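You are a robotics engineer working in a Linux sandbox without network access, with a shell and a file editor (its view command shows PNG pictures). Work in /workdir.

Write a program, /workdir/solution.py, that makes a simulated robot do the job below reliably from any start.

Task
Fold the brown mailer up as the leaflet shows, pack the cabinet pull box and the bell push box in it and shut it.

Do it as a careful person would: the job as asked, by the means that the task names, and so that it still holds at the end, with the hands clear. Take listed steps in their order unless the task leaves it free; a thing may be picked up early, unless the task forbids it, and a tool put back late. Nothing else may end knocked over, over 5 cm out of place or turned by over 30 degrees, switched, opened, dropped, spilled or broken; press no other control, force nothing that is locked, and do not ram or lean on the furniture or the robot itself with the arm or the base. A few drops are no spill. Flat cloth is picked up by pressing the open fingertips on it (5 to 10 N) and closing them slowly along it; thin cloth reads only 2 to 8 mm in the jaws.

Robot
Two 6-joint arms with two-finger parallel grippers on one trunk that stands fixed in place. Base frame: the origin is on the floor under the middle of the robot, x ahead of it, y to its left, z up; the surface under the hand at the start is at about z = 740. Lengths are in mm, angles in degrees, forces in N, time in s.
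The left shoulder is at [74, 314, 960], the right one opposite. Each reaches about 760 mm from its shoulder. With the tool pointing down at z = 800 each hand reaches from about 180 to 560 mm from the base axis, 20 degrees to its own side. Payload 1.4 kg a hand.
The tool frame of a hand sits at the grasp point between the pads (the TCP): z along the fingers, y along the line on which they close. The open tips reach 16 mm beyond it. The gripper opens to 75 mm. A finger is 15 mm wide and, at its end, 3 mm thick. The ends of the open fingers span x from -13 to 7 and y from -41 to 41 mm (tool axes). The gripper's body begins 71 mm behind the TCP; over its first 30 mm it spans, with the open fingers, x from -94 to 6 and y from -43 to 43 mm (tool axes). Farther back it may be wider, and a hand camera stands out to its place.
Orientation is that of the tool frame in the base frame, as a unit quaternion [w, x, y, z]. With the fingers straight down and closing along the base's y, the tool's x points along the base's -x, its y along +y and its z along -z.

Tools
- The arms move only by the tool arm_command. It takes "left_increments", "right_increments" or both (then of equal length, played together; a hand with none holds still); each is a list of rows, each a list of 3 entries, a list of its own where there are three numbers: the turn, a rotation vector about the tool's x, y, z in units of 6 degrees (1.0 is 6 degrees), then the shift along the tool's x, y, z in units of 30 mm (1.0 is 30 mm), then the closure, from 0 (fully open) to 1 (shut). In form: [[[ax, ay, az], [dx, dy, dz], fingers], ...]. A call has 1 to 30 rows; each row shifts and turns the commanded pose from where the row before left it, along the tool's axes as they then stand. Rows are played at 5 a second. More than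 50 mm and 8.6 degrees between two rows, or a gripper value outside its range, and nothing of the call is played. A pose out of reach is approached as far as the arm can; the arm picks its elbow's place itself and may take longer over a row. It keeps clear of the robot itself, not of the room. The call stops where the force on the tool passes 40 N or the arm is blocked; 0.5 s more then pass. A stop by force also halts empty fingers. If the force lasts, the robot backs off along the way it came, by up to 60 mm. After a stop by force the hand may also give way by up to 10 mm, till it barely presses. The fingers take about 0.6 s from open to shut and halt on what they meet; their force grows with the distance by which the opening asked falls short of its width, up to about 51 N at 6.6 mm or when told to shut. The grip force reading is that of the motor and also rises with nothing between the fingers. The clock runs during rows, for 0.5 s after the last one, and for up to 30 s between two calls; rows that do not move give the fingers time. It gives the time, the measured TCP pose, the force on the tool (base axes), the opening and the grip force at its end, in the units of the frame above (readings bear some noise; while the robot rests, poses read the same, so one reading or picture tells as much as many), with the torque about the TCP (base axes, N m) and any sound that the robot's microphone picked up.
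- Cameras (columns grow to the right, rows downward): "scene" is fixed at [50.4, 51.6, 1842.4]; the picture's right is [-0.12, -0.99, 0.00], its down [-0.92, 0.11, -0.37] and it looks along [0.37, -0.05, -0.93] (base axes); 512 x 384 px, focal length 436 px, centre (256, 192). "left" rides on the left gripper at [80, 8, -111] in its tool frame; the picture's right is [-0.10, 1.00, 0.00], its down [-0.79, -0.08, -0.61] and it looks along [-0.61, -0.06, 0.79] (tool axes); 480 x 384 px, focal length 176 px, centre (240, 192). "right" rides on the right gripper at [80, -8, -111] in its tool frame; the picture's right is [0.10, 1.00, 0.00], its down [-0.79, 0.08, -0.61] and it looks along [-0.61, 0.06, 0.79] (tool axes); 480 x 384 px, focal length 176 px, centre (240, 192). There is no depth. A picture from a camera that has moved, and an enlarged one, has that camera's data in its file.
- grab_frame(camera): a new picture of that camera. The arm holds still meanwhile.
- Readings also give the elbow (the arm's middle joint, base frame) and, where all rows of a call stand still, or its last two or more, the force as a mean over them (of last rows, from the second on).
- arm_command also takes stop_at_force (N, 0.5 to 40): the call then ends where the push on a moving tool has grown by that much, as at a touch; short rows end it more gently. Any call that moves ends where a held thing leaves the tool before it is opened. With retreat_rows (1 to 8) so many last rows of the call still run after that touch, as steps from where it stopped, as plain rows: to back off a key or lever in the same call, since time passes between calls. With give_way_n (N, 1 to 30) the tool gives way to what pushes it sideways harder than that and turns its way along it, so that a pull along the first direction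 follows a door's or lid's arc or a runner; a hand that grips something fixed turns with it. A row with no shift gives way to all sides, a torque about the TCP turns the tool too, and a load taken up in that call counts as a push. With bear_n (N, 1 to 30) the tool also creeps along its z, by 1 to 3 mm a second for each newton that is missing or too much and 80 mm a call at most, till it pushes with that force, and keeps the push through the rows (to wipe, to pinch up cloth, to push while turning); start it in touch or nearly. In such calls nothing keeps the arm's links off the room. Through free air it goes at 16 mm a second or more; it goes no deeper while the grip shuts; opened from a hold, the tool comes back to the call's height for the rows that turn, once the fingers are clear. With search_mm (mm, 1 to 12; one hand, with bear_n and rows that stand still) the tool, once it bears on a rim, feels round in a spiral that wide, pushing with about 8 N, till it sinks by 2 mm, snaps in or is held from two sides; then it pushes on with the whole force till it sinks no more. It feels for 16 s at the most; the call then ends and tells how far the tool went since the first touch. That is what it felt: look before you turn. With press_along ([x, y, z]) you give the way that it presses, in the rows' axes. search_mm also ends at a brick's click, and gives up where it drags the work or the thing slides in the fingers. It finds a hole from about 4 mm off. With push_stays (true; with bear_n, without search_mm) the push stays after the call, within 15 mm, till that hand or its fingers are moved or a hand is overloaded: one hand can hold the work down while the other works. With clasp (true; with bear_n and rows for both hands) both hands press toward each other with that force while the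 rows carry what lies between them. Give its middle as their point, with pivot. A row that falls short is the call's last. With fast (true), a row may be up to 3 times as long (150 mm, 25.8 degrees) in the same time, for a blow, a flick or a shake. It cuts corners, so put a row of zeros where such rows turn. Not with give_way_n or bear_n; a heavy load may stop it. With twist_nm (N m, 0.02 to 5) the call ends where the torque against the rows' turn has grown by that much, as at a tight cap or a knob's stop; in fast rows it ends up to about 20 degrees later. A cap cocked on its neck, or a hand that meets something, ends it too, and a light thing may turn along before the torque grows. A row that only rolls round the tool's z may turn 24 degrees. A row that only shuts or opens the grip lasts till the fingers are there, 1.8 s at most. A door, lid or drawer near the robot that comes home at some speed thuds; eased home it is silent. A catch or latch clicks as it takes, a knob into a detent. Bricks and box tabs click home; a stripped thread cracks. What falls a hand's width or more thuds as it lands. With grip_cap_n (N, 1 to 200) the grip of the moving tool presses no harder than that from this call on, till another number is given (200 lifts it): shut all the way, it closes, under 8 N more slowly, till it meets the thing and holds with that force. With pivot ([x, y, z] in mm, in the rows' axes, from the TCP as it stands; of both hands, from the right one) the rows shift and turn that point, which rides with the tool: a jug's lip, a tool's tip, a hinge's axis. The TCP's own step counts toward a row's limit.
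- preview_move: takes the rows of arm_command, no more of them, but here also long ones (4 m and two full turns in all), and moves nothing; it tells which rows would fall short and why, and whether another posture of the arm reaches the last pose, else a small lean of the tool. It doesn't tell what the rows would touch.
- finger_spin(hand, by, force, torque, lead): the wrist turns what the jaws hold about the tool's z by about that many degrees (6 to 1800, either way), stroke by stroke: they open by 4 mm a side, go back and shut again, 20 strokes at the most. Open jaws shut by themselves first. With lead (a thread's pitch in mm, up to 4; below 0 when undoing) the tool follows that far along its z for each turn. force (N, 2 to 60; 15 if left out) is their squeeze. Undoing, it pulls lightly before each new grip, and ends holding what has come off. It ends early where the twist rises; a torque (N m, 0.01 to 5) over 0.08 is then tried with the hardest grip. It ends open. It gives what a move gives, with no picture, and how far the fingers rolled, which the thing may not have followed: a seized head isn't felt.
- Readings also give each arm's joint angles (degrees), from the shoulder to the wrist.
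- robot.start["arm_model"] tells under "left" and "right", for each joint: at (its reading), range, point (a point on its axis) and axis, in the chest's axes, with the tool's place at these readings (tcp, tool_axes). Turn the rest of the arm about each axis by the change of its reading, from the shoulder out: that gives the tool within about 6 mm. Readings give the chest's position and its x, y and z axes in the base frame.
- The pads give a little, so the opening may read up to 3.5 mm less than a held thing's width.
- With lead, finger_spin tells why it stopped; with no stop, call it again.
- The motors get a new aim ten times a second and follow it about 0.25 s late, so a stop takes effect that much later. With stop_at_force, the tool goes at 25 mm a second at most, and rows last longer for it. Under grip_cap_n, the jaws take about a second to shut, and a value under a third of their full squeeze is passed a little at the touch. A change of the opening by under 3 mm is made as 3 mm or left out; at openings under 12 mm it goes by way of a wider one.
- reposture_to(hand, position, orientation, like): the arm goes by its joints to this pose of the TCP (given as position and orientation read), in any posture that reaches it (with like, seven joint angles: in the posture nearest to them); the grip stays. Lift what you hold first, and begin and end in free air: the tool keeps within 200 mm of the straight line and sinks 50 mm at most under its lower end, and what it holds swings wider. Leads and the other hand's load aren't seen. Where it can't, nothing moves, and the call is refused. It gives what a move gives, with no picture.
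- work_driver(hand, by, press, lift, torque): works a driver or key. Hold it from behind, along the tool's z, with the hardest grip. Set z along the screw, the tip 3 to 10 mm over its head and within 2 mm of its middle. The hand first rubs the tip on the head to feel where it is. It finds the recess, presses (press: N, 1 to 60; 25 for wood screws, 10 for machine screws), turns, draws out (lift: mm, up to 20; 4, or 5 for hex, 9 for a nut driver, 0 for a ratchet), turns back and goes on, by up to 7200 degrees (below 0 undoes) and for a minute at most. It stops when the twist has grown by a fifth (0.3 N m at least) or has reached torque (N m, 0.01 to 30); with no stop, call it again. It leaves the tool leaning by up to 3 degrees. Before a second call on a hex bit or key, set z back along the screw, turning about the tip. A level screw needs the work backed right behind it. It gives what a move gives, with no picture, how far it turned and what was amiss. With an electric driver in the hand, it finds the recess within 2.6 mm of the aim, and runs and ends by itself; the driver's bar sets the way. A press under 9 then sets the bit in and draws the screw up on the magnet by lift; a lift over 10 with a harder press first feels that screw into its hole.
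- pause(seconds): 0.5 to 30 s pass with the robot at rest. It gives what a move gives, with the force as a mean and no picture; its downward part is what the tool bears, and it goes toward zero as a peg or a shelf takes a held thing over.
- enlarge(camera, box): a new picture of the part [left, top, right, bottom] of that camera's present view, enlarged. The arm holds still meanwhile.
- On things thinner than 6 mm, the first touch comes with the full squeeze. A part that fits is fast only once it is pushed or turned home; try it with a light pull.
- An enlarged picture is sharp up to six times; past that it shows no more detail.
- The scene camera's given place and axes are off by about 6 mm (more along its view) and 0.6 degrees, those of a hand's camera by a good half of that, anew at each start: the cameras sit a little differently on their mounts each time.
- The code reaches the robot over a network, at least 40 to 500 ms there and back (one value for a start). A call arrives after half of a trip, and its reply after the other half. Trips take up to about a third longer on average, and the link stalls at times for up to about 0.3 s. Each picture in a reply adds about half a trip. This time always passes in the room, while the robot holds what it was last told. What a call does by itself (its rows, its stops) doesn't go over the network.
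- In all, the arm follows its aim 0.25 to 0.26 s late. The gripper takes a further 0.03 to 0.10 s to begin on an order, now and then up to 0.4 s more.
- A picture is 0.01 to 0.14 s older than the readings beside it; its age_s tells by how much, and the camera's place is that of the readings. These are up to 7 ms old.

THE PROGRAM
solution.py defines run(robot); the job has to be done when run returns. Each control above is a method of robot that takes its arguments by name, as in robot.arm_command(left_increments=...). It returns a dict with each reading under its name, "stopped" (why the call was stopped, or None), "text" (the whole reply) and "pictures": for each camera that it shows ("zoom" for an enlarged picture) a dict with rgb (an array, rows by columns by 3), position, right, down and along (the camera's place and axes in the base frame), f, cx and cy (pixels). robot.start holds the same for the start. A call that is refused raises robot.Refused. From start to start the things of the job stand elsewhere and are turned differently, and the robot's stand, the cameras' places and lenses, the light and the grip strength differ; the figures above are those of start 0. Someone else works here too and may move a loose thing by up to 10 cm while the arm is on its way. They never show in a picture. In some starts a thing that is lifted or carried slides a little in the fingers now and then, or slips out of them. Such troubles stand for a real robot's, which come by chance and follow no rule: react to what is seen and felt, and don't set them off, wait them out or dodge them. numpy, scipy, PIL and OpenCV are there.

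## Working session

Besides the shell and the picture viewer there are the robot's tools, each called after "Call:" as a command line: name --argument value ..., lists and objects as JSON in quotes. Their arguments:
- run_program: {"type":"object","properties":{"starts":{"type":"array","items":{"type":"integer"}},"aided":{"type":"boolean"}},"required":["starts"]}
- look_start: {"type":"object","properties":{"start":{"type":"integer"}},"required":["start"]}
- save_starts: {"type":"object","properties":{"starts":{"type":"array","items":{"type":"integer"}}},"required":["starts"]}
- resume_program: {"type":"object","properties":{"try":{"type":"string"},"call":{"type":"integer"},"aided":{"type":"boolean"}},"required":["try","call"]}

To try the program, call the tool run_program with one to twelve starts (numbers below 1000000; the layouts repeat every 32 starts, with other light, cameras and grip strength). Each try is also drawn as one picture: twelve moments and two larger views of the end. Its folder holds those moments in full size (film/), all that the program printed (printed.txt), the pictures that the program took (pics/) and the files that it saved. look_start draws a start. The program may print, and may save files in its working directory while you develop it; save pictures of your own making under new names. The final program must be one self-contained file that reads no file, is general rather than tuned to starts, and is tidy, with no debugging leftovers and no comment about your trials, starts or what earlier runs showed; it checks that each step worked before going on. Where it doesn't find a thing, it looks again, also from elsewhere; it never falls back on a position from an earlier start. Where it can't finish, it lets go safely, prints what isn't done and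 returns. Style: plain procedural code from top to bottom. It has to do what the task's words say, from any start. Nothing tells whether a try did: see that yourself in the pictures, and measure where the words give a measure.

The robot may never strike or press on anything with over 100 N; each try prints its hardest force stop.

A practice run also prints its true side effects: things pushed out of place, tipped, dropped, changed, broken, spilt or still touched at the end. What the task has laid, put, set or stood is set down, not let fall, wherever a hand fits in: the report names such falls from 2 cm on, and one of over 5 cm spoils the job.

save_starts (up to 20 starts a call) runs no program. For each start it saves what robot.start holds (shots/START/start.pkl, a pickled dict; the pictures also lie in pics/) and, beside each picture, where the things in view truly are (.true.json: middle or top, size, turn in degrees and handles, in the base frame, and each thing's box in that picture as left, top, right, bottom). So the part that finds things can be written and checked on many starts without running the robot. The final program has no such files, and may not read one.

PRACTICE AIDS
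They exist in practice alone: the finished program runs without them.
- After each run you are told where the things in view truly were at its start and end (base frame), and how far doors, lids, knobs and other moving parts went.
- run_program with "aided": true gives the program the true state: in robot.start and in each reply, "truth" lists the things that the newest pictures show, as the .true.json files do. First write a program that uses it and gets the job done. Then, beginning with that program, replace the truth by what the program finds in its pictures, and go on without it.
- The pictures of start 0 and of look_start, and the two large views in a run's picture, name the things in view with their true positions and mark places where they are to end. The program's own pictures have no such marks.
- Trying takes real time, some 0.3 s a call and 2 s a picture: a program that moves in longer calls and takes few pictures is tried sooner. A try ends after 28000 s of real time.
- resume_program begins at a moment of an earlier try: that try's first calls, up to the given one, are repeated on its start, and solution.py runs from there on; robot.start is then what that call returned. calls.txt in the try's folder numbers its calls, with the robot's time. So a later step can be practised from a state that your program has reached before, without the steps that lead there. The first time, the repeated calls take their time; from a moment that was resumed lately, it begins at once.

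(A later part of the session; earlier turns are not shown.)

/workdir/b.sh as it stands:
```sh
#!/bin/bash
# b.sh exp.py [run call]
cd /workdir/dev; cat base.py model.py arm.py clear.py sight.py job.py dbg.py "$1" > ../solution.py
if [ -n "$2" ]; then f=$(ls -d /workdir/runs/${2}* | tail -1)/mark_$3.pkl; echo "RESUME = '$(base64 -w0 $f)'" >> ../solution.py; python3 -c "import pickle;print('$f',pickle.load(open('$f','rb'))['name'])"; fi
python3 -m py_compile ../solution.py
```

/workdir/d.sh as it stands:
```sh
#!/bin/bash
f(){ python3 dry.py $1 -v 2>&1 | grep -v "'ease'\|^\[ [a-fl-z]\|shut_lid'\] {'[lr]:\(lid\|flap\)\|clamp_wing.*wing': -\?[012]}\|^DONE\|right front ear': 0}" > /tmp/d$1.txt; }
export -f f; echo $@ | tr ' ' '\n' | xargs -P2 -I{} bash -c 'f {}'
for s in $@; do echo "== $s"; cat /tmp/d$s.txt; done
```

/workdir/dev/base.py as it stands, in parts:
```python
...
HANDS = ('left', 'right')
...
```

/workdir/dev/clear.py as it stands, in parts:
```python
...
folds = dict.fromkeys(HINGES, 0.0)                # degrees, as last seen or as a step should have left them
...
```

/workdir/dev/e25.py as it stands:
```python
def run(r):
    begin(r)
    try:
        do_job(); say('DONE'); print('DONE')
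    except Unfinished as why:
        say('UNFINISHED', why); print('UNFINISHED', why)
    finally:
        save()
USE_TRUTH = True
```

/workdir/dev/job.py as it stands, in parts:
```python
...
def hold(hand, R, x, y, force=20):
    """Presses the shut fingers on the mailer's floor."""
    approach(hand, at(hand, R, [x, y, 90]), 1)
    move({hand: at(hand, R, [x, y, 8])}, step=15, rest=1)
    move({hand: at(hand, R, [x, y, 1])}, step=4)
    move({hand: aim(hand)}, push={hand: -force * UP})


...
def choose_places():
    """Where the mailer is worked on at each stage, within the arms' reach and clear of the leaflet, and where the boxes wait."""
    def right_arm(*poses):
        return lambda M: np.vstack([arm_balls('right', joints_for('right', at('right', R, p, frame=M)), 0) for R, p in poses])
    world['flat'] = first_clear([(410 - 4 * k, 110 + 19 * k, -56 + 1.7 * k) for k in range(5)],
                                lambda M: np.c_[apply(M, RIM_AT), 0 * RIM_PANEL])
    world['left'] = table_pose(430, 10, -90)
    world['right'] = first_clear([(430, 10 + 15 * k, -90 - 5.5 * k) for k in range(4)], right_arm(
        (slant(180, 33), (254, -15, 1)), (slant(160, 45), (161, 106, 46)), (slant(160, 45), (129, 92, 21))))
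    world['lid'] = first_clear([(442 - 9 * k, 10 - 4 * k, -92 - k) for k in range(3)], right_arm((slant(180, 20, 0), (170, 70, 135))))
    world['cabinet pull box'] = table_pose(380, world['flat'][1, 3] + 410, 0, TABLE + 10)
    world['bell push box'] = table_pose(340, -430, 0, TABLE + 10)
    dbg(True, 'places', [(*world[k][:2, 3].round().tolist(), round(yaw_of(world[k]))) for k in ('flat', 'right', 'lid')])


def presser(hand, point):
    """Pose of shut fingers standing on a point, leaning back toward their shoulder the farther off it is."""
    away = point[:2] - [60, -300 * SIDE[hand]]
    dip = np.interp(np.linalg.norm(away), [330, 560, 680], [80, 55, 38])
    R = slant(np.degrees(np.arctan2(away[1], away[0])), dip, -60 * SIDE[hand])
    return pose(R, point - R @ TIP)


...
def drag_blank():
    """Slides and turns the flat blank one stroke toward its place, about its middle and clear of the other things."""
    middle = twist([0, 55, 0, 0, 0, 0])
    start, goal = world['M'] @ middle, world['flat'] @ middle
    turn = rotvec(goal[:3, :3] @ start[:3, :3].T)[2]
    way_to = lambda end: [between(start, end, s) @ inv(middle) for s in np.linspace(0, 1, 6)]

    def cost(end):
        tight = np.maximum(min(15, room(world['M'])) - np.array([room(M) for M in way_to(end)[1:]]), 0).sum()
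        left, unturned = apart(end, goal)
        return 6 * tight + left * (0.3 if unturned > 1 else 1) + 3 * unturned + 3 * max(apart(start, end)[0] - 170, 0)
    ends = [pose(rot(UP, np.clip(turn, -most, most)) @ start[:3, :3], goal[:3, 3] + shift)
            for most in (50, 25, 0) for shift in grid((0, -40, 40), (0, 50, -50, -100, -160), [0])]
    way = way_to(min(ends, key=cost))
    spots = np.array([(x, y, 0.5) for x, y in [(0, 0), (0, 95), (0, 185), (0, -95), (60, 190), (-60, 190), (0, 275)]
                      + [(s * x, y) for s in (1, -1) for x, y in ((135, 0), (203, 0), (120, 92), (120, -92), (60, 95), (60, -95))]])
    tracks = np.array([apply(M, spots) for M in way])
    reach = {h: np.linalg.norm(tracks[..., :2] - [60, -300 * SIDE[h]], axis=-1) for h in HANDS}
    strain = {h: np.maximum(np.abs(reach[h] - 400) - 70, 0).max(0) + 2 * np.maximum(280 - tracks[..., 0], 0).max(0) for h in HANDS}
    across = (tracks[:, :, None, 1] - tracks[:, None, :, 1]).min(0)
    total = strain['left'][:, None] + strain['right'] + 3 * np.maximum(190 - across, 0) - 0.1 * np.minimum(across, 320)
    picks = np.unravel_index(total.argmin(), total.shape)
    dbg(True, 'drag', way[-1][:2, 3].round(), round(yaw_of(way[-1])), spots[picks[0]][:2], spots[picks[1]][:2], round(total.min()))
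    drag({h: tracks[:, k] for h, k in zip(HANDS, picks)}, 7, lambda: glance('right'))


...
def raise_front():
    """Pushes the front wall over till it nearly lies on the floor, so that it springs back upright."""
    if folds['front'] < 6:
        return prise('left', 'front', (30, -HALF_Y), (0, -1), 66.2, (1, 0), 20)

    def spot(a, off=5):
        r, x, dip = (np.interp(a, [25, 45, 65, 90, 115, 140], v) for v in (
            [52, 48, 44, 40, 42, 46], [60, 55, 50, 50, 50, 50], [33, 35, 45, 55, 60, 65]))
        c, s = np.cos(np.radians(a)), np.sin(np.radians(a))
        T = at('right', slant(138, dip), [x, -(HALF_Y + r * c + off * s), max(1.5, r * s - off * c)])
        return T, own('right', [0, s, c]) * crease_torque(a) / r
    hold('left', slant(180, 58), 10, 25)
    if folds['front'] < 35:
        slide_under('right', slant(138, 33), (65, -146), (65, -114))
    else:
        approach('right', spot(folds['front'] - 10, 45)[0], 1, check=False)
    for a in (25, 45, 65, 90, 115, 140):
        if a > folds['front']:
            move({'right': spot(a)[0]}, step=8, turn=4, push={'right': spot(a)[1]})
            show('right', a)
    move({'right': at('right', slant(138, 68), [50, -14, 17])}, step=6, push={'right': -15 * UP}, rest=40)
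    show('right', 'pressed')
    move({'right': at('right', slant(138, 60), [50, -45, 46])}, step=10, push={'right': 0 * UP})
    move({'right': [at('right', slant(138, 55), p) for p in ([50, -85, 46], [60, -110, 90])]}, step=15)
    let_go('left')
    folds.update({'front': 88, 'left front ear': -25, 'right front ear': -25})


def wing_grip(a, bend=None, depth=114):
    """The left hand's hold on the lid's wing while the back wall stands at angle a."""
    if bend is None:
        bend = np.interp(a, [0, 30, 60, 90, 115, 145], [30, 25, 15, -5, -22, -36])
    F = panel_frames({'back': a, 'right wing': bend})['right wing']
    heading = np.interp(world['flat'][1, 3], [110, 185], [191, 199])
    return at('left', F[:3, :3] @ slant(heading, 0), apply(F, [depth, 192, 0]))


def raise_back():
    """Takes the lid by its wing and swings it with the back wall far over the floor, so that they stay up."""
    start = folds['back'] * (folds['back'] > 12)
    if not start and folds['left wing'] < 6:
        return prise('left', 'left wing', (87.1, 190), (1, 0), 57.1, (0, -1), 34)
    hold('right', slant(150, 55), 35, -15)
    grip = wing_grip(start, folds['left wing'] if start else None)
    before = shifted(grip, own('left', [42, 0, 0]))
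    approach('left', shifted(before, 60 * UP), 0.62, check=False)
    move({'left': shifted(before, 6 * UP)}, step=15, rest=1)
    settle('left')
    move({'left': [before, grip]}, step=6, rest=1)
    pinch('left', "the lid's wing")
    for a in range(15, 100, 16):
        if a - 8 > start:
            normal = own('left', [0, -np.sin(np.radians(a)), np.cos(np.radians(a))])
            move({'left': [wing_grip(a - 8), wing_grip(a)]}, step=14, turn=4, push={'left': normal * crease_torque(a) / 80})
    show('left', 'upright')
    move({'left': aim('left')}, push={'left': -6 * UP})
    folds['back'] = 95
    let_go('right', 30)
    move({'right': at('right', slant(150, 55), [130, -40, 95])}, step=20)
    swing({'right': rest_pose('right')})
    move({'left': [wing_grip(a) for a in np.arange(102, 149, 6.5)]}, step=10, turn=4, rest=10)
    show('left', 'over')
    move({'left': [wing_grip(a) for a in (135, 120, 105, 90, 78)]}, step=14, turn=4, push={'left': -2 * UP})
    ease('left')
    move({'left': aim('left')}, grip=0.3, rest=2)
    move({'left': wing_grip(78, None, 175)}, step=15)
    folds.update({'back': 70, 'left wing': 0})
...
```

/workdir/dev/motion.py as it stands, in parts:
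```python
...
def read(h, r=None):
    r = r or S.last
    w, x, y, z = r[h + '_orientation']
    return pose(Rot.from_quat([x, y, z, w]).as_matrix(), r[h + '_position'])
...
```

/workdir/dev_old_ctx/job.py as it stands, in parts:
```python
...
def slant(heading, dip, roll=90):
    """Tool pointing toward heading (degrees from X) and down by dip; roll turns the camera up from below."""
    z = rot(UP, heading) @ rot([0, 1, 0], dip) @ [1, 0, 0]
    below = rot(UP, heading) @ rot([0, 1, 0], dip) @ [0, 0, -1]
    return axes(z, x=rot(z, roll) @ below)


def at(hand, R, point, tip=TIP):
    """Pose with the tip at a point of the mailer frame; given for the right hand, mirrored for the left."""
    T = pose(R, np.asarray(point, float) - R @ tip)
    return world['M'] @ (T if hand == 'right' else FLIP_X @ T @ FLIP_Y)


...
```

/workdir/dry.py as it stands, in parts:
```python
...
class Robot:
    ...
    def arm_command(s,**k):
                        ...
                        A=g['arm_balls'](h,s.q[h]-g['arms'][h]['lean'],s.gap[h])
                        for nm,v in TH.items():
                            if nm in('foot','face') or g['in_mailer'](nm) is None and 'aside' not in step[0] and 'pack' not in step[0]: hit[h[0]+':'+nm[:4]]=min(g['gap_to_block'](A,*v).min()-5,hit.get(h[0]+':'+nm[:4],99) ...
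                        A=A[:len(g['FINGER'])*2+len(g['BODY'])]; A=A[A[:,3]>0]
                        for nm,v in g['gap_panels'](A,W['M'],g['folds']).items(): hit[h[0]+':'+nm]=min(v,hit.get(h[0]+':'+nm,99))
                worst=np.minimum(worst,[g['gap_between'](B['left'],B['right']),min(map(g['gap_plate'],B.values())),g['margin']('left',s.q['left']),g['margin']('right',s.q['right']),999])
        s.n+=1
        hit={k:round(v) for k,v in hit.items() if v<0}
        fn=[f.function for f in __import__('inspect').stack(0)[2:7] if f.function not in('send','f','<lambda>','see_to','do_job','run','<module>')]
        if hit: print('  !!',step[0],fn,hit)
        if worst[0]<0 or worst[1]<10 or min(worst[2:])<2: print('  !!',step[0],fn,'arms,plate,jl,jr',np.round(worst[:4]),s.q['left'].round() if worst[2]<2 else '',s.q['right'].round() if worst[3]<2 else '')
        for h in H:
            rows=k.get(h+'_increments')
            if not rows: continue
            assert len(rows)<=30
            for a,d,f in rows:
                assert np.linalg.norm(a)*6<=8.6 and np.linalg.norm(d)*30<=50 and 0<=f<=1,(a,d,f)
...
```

```bash
cd /workdir/dev; python3 - <<'E'
s=open('job.py').read()
s=s.replace("(410 - 4 * k, 110 + 19 * k, -56 + 1.7 * k)","(410 - k, 110 + 18 * k, -56 + 2 * k)")
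s=s.replace("[110, 185], [191, 199]","[110, 182], [191, 195]")
s=s.replace("hold('right', slant(150, 55), 35, -15)","hold('right', slant(143, 48, 60), 52, -12)")
s=s.replace("at('right', slant(150, 55), [130, -40, 95])","at('right', slant(143, 48, 60), [135, -35, 90])")
s=s.replace("[33, 35, 45, 55, 60, 65]","[33, 35, 45, 52, 55, 57]").replace("slant(138, 68), [50, -14, 17]","slant(138, 59), [50, -14, 17]").replace("slant(138, 60), [50, -45, 46]","slant(138, 56), [50, -45, 46]")
s=s.replace("    folds['back'] = 95\n","    folds['back'] = 90\n")
s=s.replace("""    strain = {h: np.maximum(np.abs(reach[h] - 400) - 70, 0).max(0) + 2 * np.maximum(280 - tracks[..., 0], 0).max(0) for h in HANDS}""",
"""    strain = {h: np.maximum(np.abs(reach[h] - 400) - 70, 0).max(0) + 2 * np.maximum(310 - tracks[..., 0], 0).max(0) for h in HANDS}""")
s=s.replace("""    dip = np.interp(np.linalg.norm(away), [330, 560, 680], [80, 55, 38])
""","""    dip = max(np.interp(np.linalg.norm(away), [330, 560, 680], [80, 55, 38]), np.interp(point[0], [300, 380], [78, 38]))
""")
open('job.py','w').write(s)
E
cd ..; ./b.sh e25.py; sed -i "s/if f.function not in('send',/if f.function not in('send','move','reach_for',/; s/stack(0)\[2:7\]/stack(0)[2:9]/" dry.py; ./d.sh 27 8 30 5 6 9 10 17
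```

```text
== 27
   places [(410.0, 110.0, -56), (430.0, 10.0, -90), (442.0, 10.0, -92)]
   park cabinet pull box 0 0 25
   park bell push box 0 24 35
   drag [410. 110.] -56 [-120.   92.] [ 60. -95.] -20
dry ok, t= 1045.4 calls 454
== 8
   places [(406.0, 182.0, -48), (430.0, 55.0, -106), (424.0, 2.0, -94)]
   park cabinet pull box 0 0 25
   park bell push box 180 0 42
   drag [406. 182.] -48 [-120.   92.] [120. -92.] 61
  !! raise the back wall ['raise_back'] arms,plate,jl,jr [499.  -1.   1.  19.] [  -7.  -19.  174.   -1.   49. -108.] 
  !! fold the right ears in ['fold_ear', 'fold_ears'] arms,plate,jl,jr [107.  10.  39.  45.]  
  !! shut the lid ['fold_flap', 'ready_lid', 'shut_lid'] arms,plate,jl,jr [153. 101.  28.   2.]  [ 13.  37. 142. -86.  26. -89.]
  !! shut the lid ['fold_flap', 'ready_lid', 'shut_lid'] arms,plate,jl,jr [153. 101.  28.   2.]  [ 13.  37. 142. -86.  26. -89.]
dry ok, t= 1088.7 calls 465
== 30
   places [(406.0, 182.0, -48), (430.0, 25.0, -96), (442.0, 10.0, -92)]
   park cabinet pull box 180 0 25
   park bell push box 180 0 40
   drag [396. 239.] -111 [-120.  -92.] [120.  92.] 81
   drag [399. 192.] -61 [-120.   92.] [203.   0.] 42
   drag [406. 182.] -48 [-120.   92.] [120. -92.] -12
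  !! raise the back wall ['raise_back'] arms,plate,jl,jr [499.  -1.   1.  19.] [  -7.  -19.  174.   -1.   50. -107.] 
dry ok, t= 1110.3 calls 487
== 5
   places [(410.0, 110.0, -56), (430.0, 10.0, -90), (442.0, 10.0, -92)]
   park cabinet pull box 180 24 -16
   park cabinet pull box 180 12 20
   park bell push box 0 0 42
   drag [425. 186.] -146 [  0. -95.] [ 60. 190.] 35
   drag [401. 147.] -96 [-135.    0.] [120.  92.] 43
   drag [410. 110.] -56 [-120.   92.] [120. -92.] 4
dry ok, t= 1113.2 calls 490
== 6
   places [(410.0, 110.0, -56), (430.0, 10.0, -90), (442.0, 10.0, -92)]
   park cabinet pull box 0 0 27
   park bell push box 0 0 26
   drag [442. 194.] -166 [ 60. -95.] [ 60. 190.] 8
   drag [406. 165.] -116 [-120.  -92.] [120.  92.] 12
   drag [405. 118.] -66 [-60.  95.] [203.   0.] 2
   drag [410. 110.] -56 [-120.   92.] [120. -92.] -29
dry ok, t= 1113.1 calls 487
== 9
   places [(410.0, 110.0, -56), (430.0, 10.0, -90), (442.0, 10.0, -92)]
   park cabinet pull box 0 0 27
   park bell push box 180 0 35
   drag [374. 177.] -131 [-120.  -92.] [ 60. 190.] 31
   drag [401. 132.] -81 [-135.    0.] [135.   0.] 37
   drag [410. 110.] -56 [-120.   92.] [120. -92.] -27
dry ok, t= 1085.0 calls 476
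== 10
   places [(410.0, 110.0, -56), (430.0, 10.0, -90), (442.0, 10.0, -92)]
   park cabinet pull box 180 24 21
   park bell push box 0 0 34
   drag [409.  95.] -173 [  0. -95.] [-60.  95.] 63
   drag [409. 171.] -123 [-120.  -92.] [120.  92.] 9
   drag [403. 125.] -73 [-135.    0.] [135.   0.] 14
   drag [410. 110.] -56 [-120.   92.] [120. -92.] -28
dry ok, t= 1103.3 calls 487
== 17
   places [(410.0, 110.0, -56), (430.0, 10.0, -90), (442.0, 10.0, -92)]
   park cabinet pull box 180 0 32
   drag [459.   7.] 52 [135.   0.] [-120.  -92.] 24
   drag [458.  86.] 2 [60. 95.] [-120.  -92.] -19
   drag [415. 104.] -48 [-60. 190.] [-60. -95.] -7
   drag [410. 110.] -56 [-120.   92.] [120. -92.] -30
dry ok, t= 1079.7 calls 475
```

Call:
run_program --starts '[27,5,8,12]' --aided true

```text
start 27: the program ran to its end; ended at 1249 s after 688 calls; force stops 0; side effects: none; picture: runs/053_start27/film.png
truly, at the start (base frame, mm): brown mailer middle [400.0, 18.0, 741.0], turned -85.0 degrees; cabinet pull box middle [483.0, 303.0, 750.0], turned 154.0 degrees; brown mailer inside top [404.0, 18.0, 743.0], turned -85.0 degrees; bell push box middle [556.0, -218.0, 750.0], turned -144.0 degrees; brown mailer left inner wall middle [384.0, 223.0, 741.0], turned to 0.0 degrees (shut 90.0, open 0.0); brown mailer right inner wall middle [417.0, -186.0, 741.0], turned to 0.0 degrees (shut 90.0, open 0.0); brown mailer left wall top middle [387.0, 186.0, 741.0], turned to 0.0 degrees (shut 90.0, open 0.0); brown mailer right wall top middle [414.0, -150.0, 741.0], turned to 0.0 degrees (shut 90.0, open 0.0); leaflet middle [755.0, -404.0, 873.0], turned -91.0 degrees; brown mailer left outer wall middle [390.0, 150.0, 741.0], turned to 0.0 degrees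 (shut 90.0, open 0.0); brown mailer right front ear middle [317.0, -112.0, 741.0], turned to -0.0 degrees (shut 90.0, open 0.0)
truly, at the end (base frame, mm): brown mailer middle [433.0, 6.0, 741.0], turned -92.0 degrees; cabinet pull box middle [389.0, 516.0, 750.0], turned 179.0 degrees; brown mailer inside top [437.0, 6.0, 743.0], turned -92.0 degrees; bell push box middle [336.0, -428.0, 750.0], turned 180.0 degrees; brown mailer right inner wall middle [430.0, -108.0, 809.0], turned to 81.9 degrees (shut 90.0, open 0.0); brown mailer right wall top middle [429.0, -138.0, 794.0], turned to 30.7 degrees (shut 90.0, open 0.0); brown mailer right lid wing middle [535.0, -109.0, 861.0], turned to -0.2 degrees (shut 90.0, open 0.0); brown mailer left lid wing middle [543.0, 115.0, 861.0], turned to -3.3 degrees (shut 90.0, open 0.0); brown mailer left front ear middle [400.0, 100.0, 775.0], turned to 93.9 degrees (shut 90.0, open 0.0); brown mailer right front ear middle [395.0, -87.0, 775.0], turned to 92.4 degrees (shut 90.0, open 0.0); brown mailer right outer wall middle [430.0, -115.0, 766.0], turned to 47.4 degrees (shut 90.0, open 0.0); brown mailer tuck flap middle [569.0, 2.0, 945.0], turned to 0.1 degrees (shut 90.0, open 0.0); brown mailer left back ear middle [482.0, 100.0, 781.0], turned to 88.9 degrees (shut 90.0, open 0.0); brown mailer right back ear middle [477.0, -89.0, 781.0], turned to 92.0 degrees (shut 90.0, open 0.0); brown mailer lid middle [538.0, 3.0, 861.0], turned to -0.7 degrees (shut 90.0, open 0.0); brown mailer front wall middle [370.0, 8.0, 775.0], turned to 86.1 degrees (shut 90.0, open 0.0)
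truly, parts that move: brown mailer left inner wall turns from 90 (shut) to 0 (open) degrees: 0 at the start, 0 to 47.1 on the way, 18.4 at the end; brown mailer right inner wall turns from 90 (shut) to 0 (open) degrees: 0 at the start, 0 to 138.5 on the way, 81.9 at the end; brown mailer left wall top turns from 90 (shut) to 0 (open) degrees: 0 at the start, -0.2 to 1.3 on the way, 0.6 at the end; brown mailer right wall top turns from 90 (shut) to 0 (open) degrees: 0 at the start, -0.1 to 60.6 on the way, 30.7 at the end; brown mailer left outer wall turns from 90 (shut) to 0 (open) degrees: 0 at the start, 0 to 1.1 on the way, 0 at the end; brown mailer right front ear turns from 90 (shut) to 0 (open) degrees: -0 at the start, -64.4 to 165.1 on the way, 92.4 at the end; brown mailer left front ear turns from 90 (shut) to 0 (open) degrees: -0 at the start, -68.8 to 168.3 on the way, 93.9 at the end; brown mailer right outer wall turns from 90 (shut) to 0 (open) degrees: 0 at the start, -0.4 to 90.5 on the way, 47.4 at the end
lift the wing: stopped in row 3 (left hand): the arm was blocked (hand on something outside); the commanded pose is now the measured one
roll the right side in: the right side won't close
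roll the right side in: the right side won't close
roll the right side in: the right side won't close
UNFINISHED roll the right side in

start 5: the program ran to its end; ended at 1433 s after 729 calls; force stops 0; side effects: none; picture: runs/053_start5/film.png
truly, at the start (base frame, mm): brown mailer middle [477.0, 99.0, 741.0], turned 164.0 degrees; cabinet pull box middle [671.0, 368.0, 750.0], turned 0.0 degrees; brown mailer inside top [476.0, 95.0, 743.0], turned 164.0 degrees; bell push box middle [343.0, -254.0, 750.0], turned 126.0 degrees; brown mailer right lid wing middle [317.0, -52.0, 741.0], turned to 0.0 degrees (shut 90.0, open 0.0); brown mailer lid middle [425.0, -82.0, 741.0], turned to -0.0 degrees (shut 90.0, open 0.0); brown mailer right back ear middle [334.0, 43.0, 741.0], turned to 0.0 degrees (shut 90.0, open 0.0); brown mailer tuck flap middle [400.0, -168.0, 741.0], turned to -0.0 degrees (shut 90.0, open 0.0); brown mailer back wall middle [451.0, 8.0, 741.0], turned to -0.0 degrees (shut 90.0, open 0.0); brown mailer right outer wall middle [350.0, 136.0, 741.0], turned to 0.0 degrees (shut 90.0, open 0.0); brown mailer left lid wing middle [533.0, -113.0, 741.0], turned to 0.0 degrees (shut 90.0, open 0.0); brown mailer right wall top middle [315.0, 146.0, 741.0], turned to 0.0 degrees (shut 90.0, open 0.0); brown mailer right inner wall middle [280.0, 156.0, 741.0], turned to 0.0 degrees (shut 90.0, open 0.0); brown mailer left back ear middle [569.0, -25.0, 741.0], turned to 0.0 degrees (shut 90.0, open 0.0); brown mailer right front ear middle [385.0, 223.0, 741.0], turned to -0.0 degrees (shut 90.0, open 0.0); brown mailer left outer wall middle [604.0, 63.0, 741.0], turned to 0.0 degrees (shut 90.0, open 0.0)
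truly, at the end (base frame, mm): brown mailer middle [427.0, -1.0, 741.0], turned -92.0 degrees; cabinet pull box middle [385.0, 509.0, 750.0], turned -1.0 degrees; brown mailer inside top [431.0, -1.0, 743.0], turned -92.0 degrees; bell push box middle [327.0, -432.0, 750.0], turned 179.0 degrees; brown mailer right inner wall middle [423.0, -115.0, 809.0], turned to 82.0 degrees (shut 90.0, open 0.0); brown mailer right wall top middle [422.0, -145.0, 795.0], turned to 30.1 degrees (shut 90.0, open 0.0); brown mailer right lid wing middle [527.0, -117.0, 862.0], turned to -0.8 degrees (shut 90.0, open 0.0); brown mailer left lid wing middle [537.0, 107.0, 861.0], turned to -4.8 degrees (shut 90.0, open 0.0); brown mailer right front ear middle [389.0, -94.0, 774.0], turned to 92.3 degrees (shut 90.0, open 0.0); brown mailer left front ear middle [396.0, 93.0, 774.0], turned to 94.5 degrees (shut 90.0, open 0.0); brown mailer tuck flap middle [561.0, -6.0, 946.0], turned to 0.1 degrees (shut 90.0, open 0.0); brown mailer right outer wall middle [422.0, -122.0, 767.0], turned to 48.0 degrees (shut 90.0, open 0.0); brown mailer right back ear middle [469.0, -97.0, 781.0], turned to 91.2 degrees (shut 90.0, open 0.0); brown mailer left back ear middle [476.0, 92.0, 781.0], turned to 89.9 degrees (shut 90.0, open 0.0); brown mailer lid middle [530.0, -5.0, 861.0], turned to -0.8 degrees (shut 90.0, open 0.0); brown mailer front wall middle [365.0, 1.0, 775.0], turned to 89.7 degrees (shut 90.0, open 0.0)
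truly, parts that move: brown mailer right lid wing turns from 90 (shut) to 0 (open) degrees: 0 at the start, -0.9 to 0 on the way, -0.8 at the end; brown mailer lid turns from 90 (shut) to 0 (open) degrees: -0 at the start, -1.5 to 8.8 on the way, -0.8 at the end; brown mailer right back ear turns from 90 (shut) to 0 (open) degrees: 0 at the start, -1.2 to 162 on the way, 91.2 at the end; brown mailer tuck flap turns from 90 (shut) to 0 (open) degrees: -0 at the start, -0 to 0.1 on the way, 0.1 at the end; brown mailer back wall turns from 90 (shut) to 0 (open) degrees: -0 at the start, -0 to 139.4 on the way, 71.1 at the end; brown mailer right outer wall turns from 90 (shut) to 0 (open) degrees: 0 at the start, 0 to 90.5 on the way, 48 at the end; brown mailer left lid wing turns from 90 (shut) to 0 (open) degrees: 0 at the start, -33 to 47.4 on the way, -4.8 at the end; brown mailer right wall top turns from 90 (shut) to 0 (open) degrees: 0 at the start, -0.6 to 60.4 on the way, 30.1 at the end
roll the right side in: the right side won't close
roll the right side in: the right side won't close
roll the right side in: the right side won't close
UNFINISHED roll the right side in

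start 8: the program ran to its end; ended at 412 s after 268 calls; force stops 0; side effects: none; picture: runs/053_start8/film.png
truly, at the start (base frame, mm): brown mailer middle [364.0, 196.0, 741.0], turned -88.0 degrees; cabinet pull box middle [446.0, 479.0, 750.0], turned -66.0 degrees; brown mailer inside top [368.0, 196.0, 743.0], turned -88.0 degrees; bell push box middle [307.0, -234.0, 750.0], turned -23.0 degrees; brown mailer right front ear middle [275.0, 70.0, 741.0], turned to -0.0 degrees (shut 90.0, open 0.0); brown mailer right inner wall middle [372.0, -9.0, 741.0], turned to 0.0 degrees (shut 90.0, open 0.0); brown mailer right wall top middle [371.0, 27.0, 741.0], turned to 0.0 degrees (shut 90.0, open 0.0); brown mailer right outer wall middle [369.0, 64.0, 741.0], turned to 0.0 degrees (shut 90.0, open 0.0); brown mailer front wall middle [270.0, 193.0, 741.0], turned to 0.0 degrees (shut 90.0, open 0.0); brown mailer right back ear middle [463.0, 77.0, 741.0], turned to 0.0 degrees (shut 90.0, open 0.0); brown mailer left inner wall middle [357.0, 401.0, 741.0], turned to 0.0 degrees (shut 90.0, open 0.0); brown mailer left front ear middle [266.0, 315.0, 741.0], turned to -0.0 degrees (shut 90.0, open 0.0); brown mailer left wall top middle [358.0, 365.0, 741.0], turned to 0.0 degrees (shut 90.0, open 0.0); brown mailer left outer wall middle [360.0, 328.0, 741.0], turned to 0.0 degrees (shut 90.0, open 0.0); brown mailer back wall middle [460.0, 200.0, 741.0], turned to -0.0 degrees (shut 90.0, open 0.0); brown mailer right lid wing middle [558.0, 91.0, 741.0], turned to 0.0 degrees (shut 90.0, open 0.0)
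truly, at the end (base frame, mm): brown mailer middle [382.0, 177.0, 742.0], turned -53.0 degrees; cabinet pull box middle [402.0, 577.0, 750.0], turned 179.0 degrees; brown mailer inside top [385.0, 180.0, 743.0], turned -53.0 degrees; bell push box middle [332.0, -436.0, 750.0], turned -1.0 degrees; brown mailer right front ear middle [382.0, 23.0, 741.0], turned to -0.0 degrees (shut 90.0, open 0.0); brown mailer front wall middle [307.0, 120.0, 742.0], turned to 0.0 degrees (shut 90.0, open 0.0); brown mailer left back ear middle [382.0, 331.0, 742.0], turned to 0.0 degrees (shut 90.0, open 0.0); brown mailer left outer wall middle [302.0, 282.0, 742.0], turned to 0.0 degrees (shut 90.0, open 0.0); brown mailer left wall top middle [280.0, 311.0, 742.0], turned to 0.0 degrees (shut 90.0, open 0.0); brown mailer left inner wall middle [258.0, 340.0, 742.0], turned to -0.0 degrees (shut 90.0, open 0.0); brown mailer right outer wall middle [462.0, 72.0, 742.0], turned to 0.0 degrees (shut 90.0, open 0.0); brown mailer left lid wing middle [464.0, 381.0, 742.0], turned to 0.0 degrees (shut 90.0, open 0.0); brown mailer right wall top middle [485.0, 43.0, 742.0], turned to -0.0 degrees (shut 90.0, open 0.0); brown mailer back wall middle [458.0, 235.0, 742.0], turned to -0.0 degrees (shut 90.0, open 0.0); brown mailer left front ear middle [233.0, 217.0, 742.0], turned to 0.0 degrees (shut 90.0, open 0.0); brown mailer right inner wall middle [507.0, 14.0, 742.0], turned to 0.0 degrees (shut 90.0, open 0.0)
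truly, parts that move: brown mailer right front ear turns from 90 (shut) to 0 (open) degrees: -0 at the start, -0 to -0 on the way, -0 at the end; brown mailer right inner wall turns from 90 (shut) to 0 (open) degrees: 0 at the start, 0 to 0 on the way, 0 at the end; brown mailer right wall top turns from 90 (shut) to 0 (open) degrees: 0 at the start, 0 to 0 on the way, -0 at the end; brown mailer right outer wall turns from 90 (shut) to 0 (open) degrees: 0 at the start, 0 to 0 on the way, 0 at the end; brown mailer front wall turns from 90 (shut) to 0 (open) degrees: 0 at the start, 0 to 0 on the way, 0 at the end; brown mailer right back ear turns from 90 (shut) to 0 (open) degrees: 0 at the start, 0 to 0 on the way, 0 at the end; brown mailer left inner wall turns from 90 (shut) to 0 (open) degrees: 0 at the start, 0 to 0 on the way, -0 at the end; brown mailer left front ear turns from 90 (shut) to 0 (open) degrees: -0 at the start, -0 to -0 on the way, 0 at the end
UNFINISHED move the blank within reach

start 12: the program ran to its end; ended at 1259 s after 657 calls; force stops 0; side effects: none; picture: runs/053_start12/film.png
truly, at the start (base frame, mm): brown mailer middle [552.0, 121.0, 741.0], turned 91.0 degrees; cabinet pull box middle [443.0, 459.0, 750.0], turned 90.0 degrees; brown mailer inside top [548.0, 121.0, 743.0], turned 91.0 degrees; bell push box middle [337.0, -103.0, 750.0], turned -112.0 degrees; brown mailer right lid wing middle [361.0, 230.0, 741.0], turned to 0.0 degrees (shut 90.0, open 0.0); leaflet middle [719.0, -298.0, 873.0], turned -97.0 degrees; brown mailer right inner wall middle [549.0, 326.0, 741.0], turned to 0.0 degrees (shut 90.0, open 0.0); brown mailer right back ear middle [456.0, 242.0, 741.0], turned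 to 0.0 degrees (shut 90.0, open 0.0)
truly, at the end (base frame, mm): brown mailer middle [429.0, -16.0, 742.0], turned -85.0 degrees; cabinet pull box middle [383.0, 511.0, 750.0], turned 0.0 degrees; brown mailer inside top [433.0, -16.0, 743.0], turned -85.0 degrees; bell push box middle [335.0, -432.0, 750.0], turned 179.0 degrees; brown mailer left lid wing middle [520.0, 104.0, 863.0], turned to -5.4 degrees (shut 90.0, open 0.0); brown mailer right inner wall middle [443.0, -176.0, 799.0], turned to 30.3 degrees (shut 90.0, open 0.0); brown mailer right lid wing middle [538.0, -119.0, 863.0], turned to -1.3 degrees (shut 90.0, open 0.0); brown mailer left front ear middle [387.0, 74.0, 773.0], turned to 92.6 degrees (shut 90.0, open 0.0); brown mailer tuck flap middle [555.0, -5.0, 948.0], turned to 0.1 degrees (shut 90.0, open 0.0); brown mailer right front ear middle [404.0, -116.0, 773.0], turned to 84.4 degrees (shut 90.0, open 0.0); brown mailer left back ear middle [465.0, 83.0, 780.0], turned to 88.5 degrees (shut 90.0, open 0.0); brown mailer lid middle [528.0, -7.0, 863.0], turned to -0.5 degrees (shut 90.0, open 0.0); brown mailer right back ear middle [482.0, -108.0, 780.0], turned to 87.8 degrees (shut 90.0, open 0.0); brown mailer left inner wall middle [411.0, 187.0, 751.0], turned to 17.5 degrees (shut 90.0, open 0.0); brown mailer right wall top middle [444.0, -179.0, 764.0], turned to 51.6 degrees (shut 90.0, open 0.0); brown mailer front wall middle [368.0, -22.0, 775.0], turned to 90.8 degrees (shut 90.0, open 0.0)
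truly, parts that move: brown mailer right lid wing turns from 90 (shut) to 0 (open) degrees: 0 at the start, -3.4 to 0.1 on the way, -1.3 at the end; brown mailer right inner wall turns from 90 (shut) to 0 (open) degrees: 0 at the start, 0 to 55.9 on the way, 30.3 at the end; brown mailer right back ear turns from 90 (shut) to 0 (open) degrees: 0 at the start, -1.1 to 164.9 on the way, 87.8 at the end; brown mailer tuck flap turns from 90 (shut) to 0 (open) degrees: -0 at the start, -0 to 0.1 on the way, 0.1 at the end; brown mailer lid turns from 90 (shut) to 0 (open) degrees: -0 at the start, -1.7 to 8.6 on the way, -0.5 at the end; brown mailer right wall top turns from 90 (shut) to 0 (open) degrees: 0 at the start, -0.1 to 97.1 on the way, 51.6 at the end; brown mailer right outer wall turns from 90 (shut) to 0 (open) degrees: 0 at the start, -0.3 to 90.5 on the way, 16.2 at the end; brown mailer back wall turns from 90 (shut) to 0 (open) degrees: -0 at the start, -0 to 139.7 on the way, 73.1 at the end
square the mailer up: the mailer has been moved
roll the right side in: the right side won't close
roll the right side in: the mailer has been moved
roll the right side in: the right side won't close
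roll the right side in: the right side won't close
roll the right side in: the mailer has been moved
UNFINISHED roll the right side in
```

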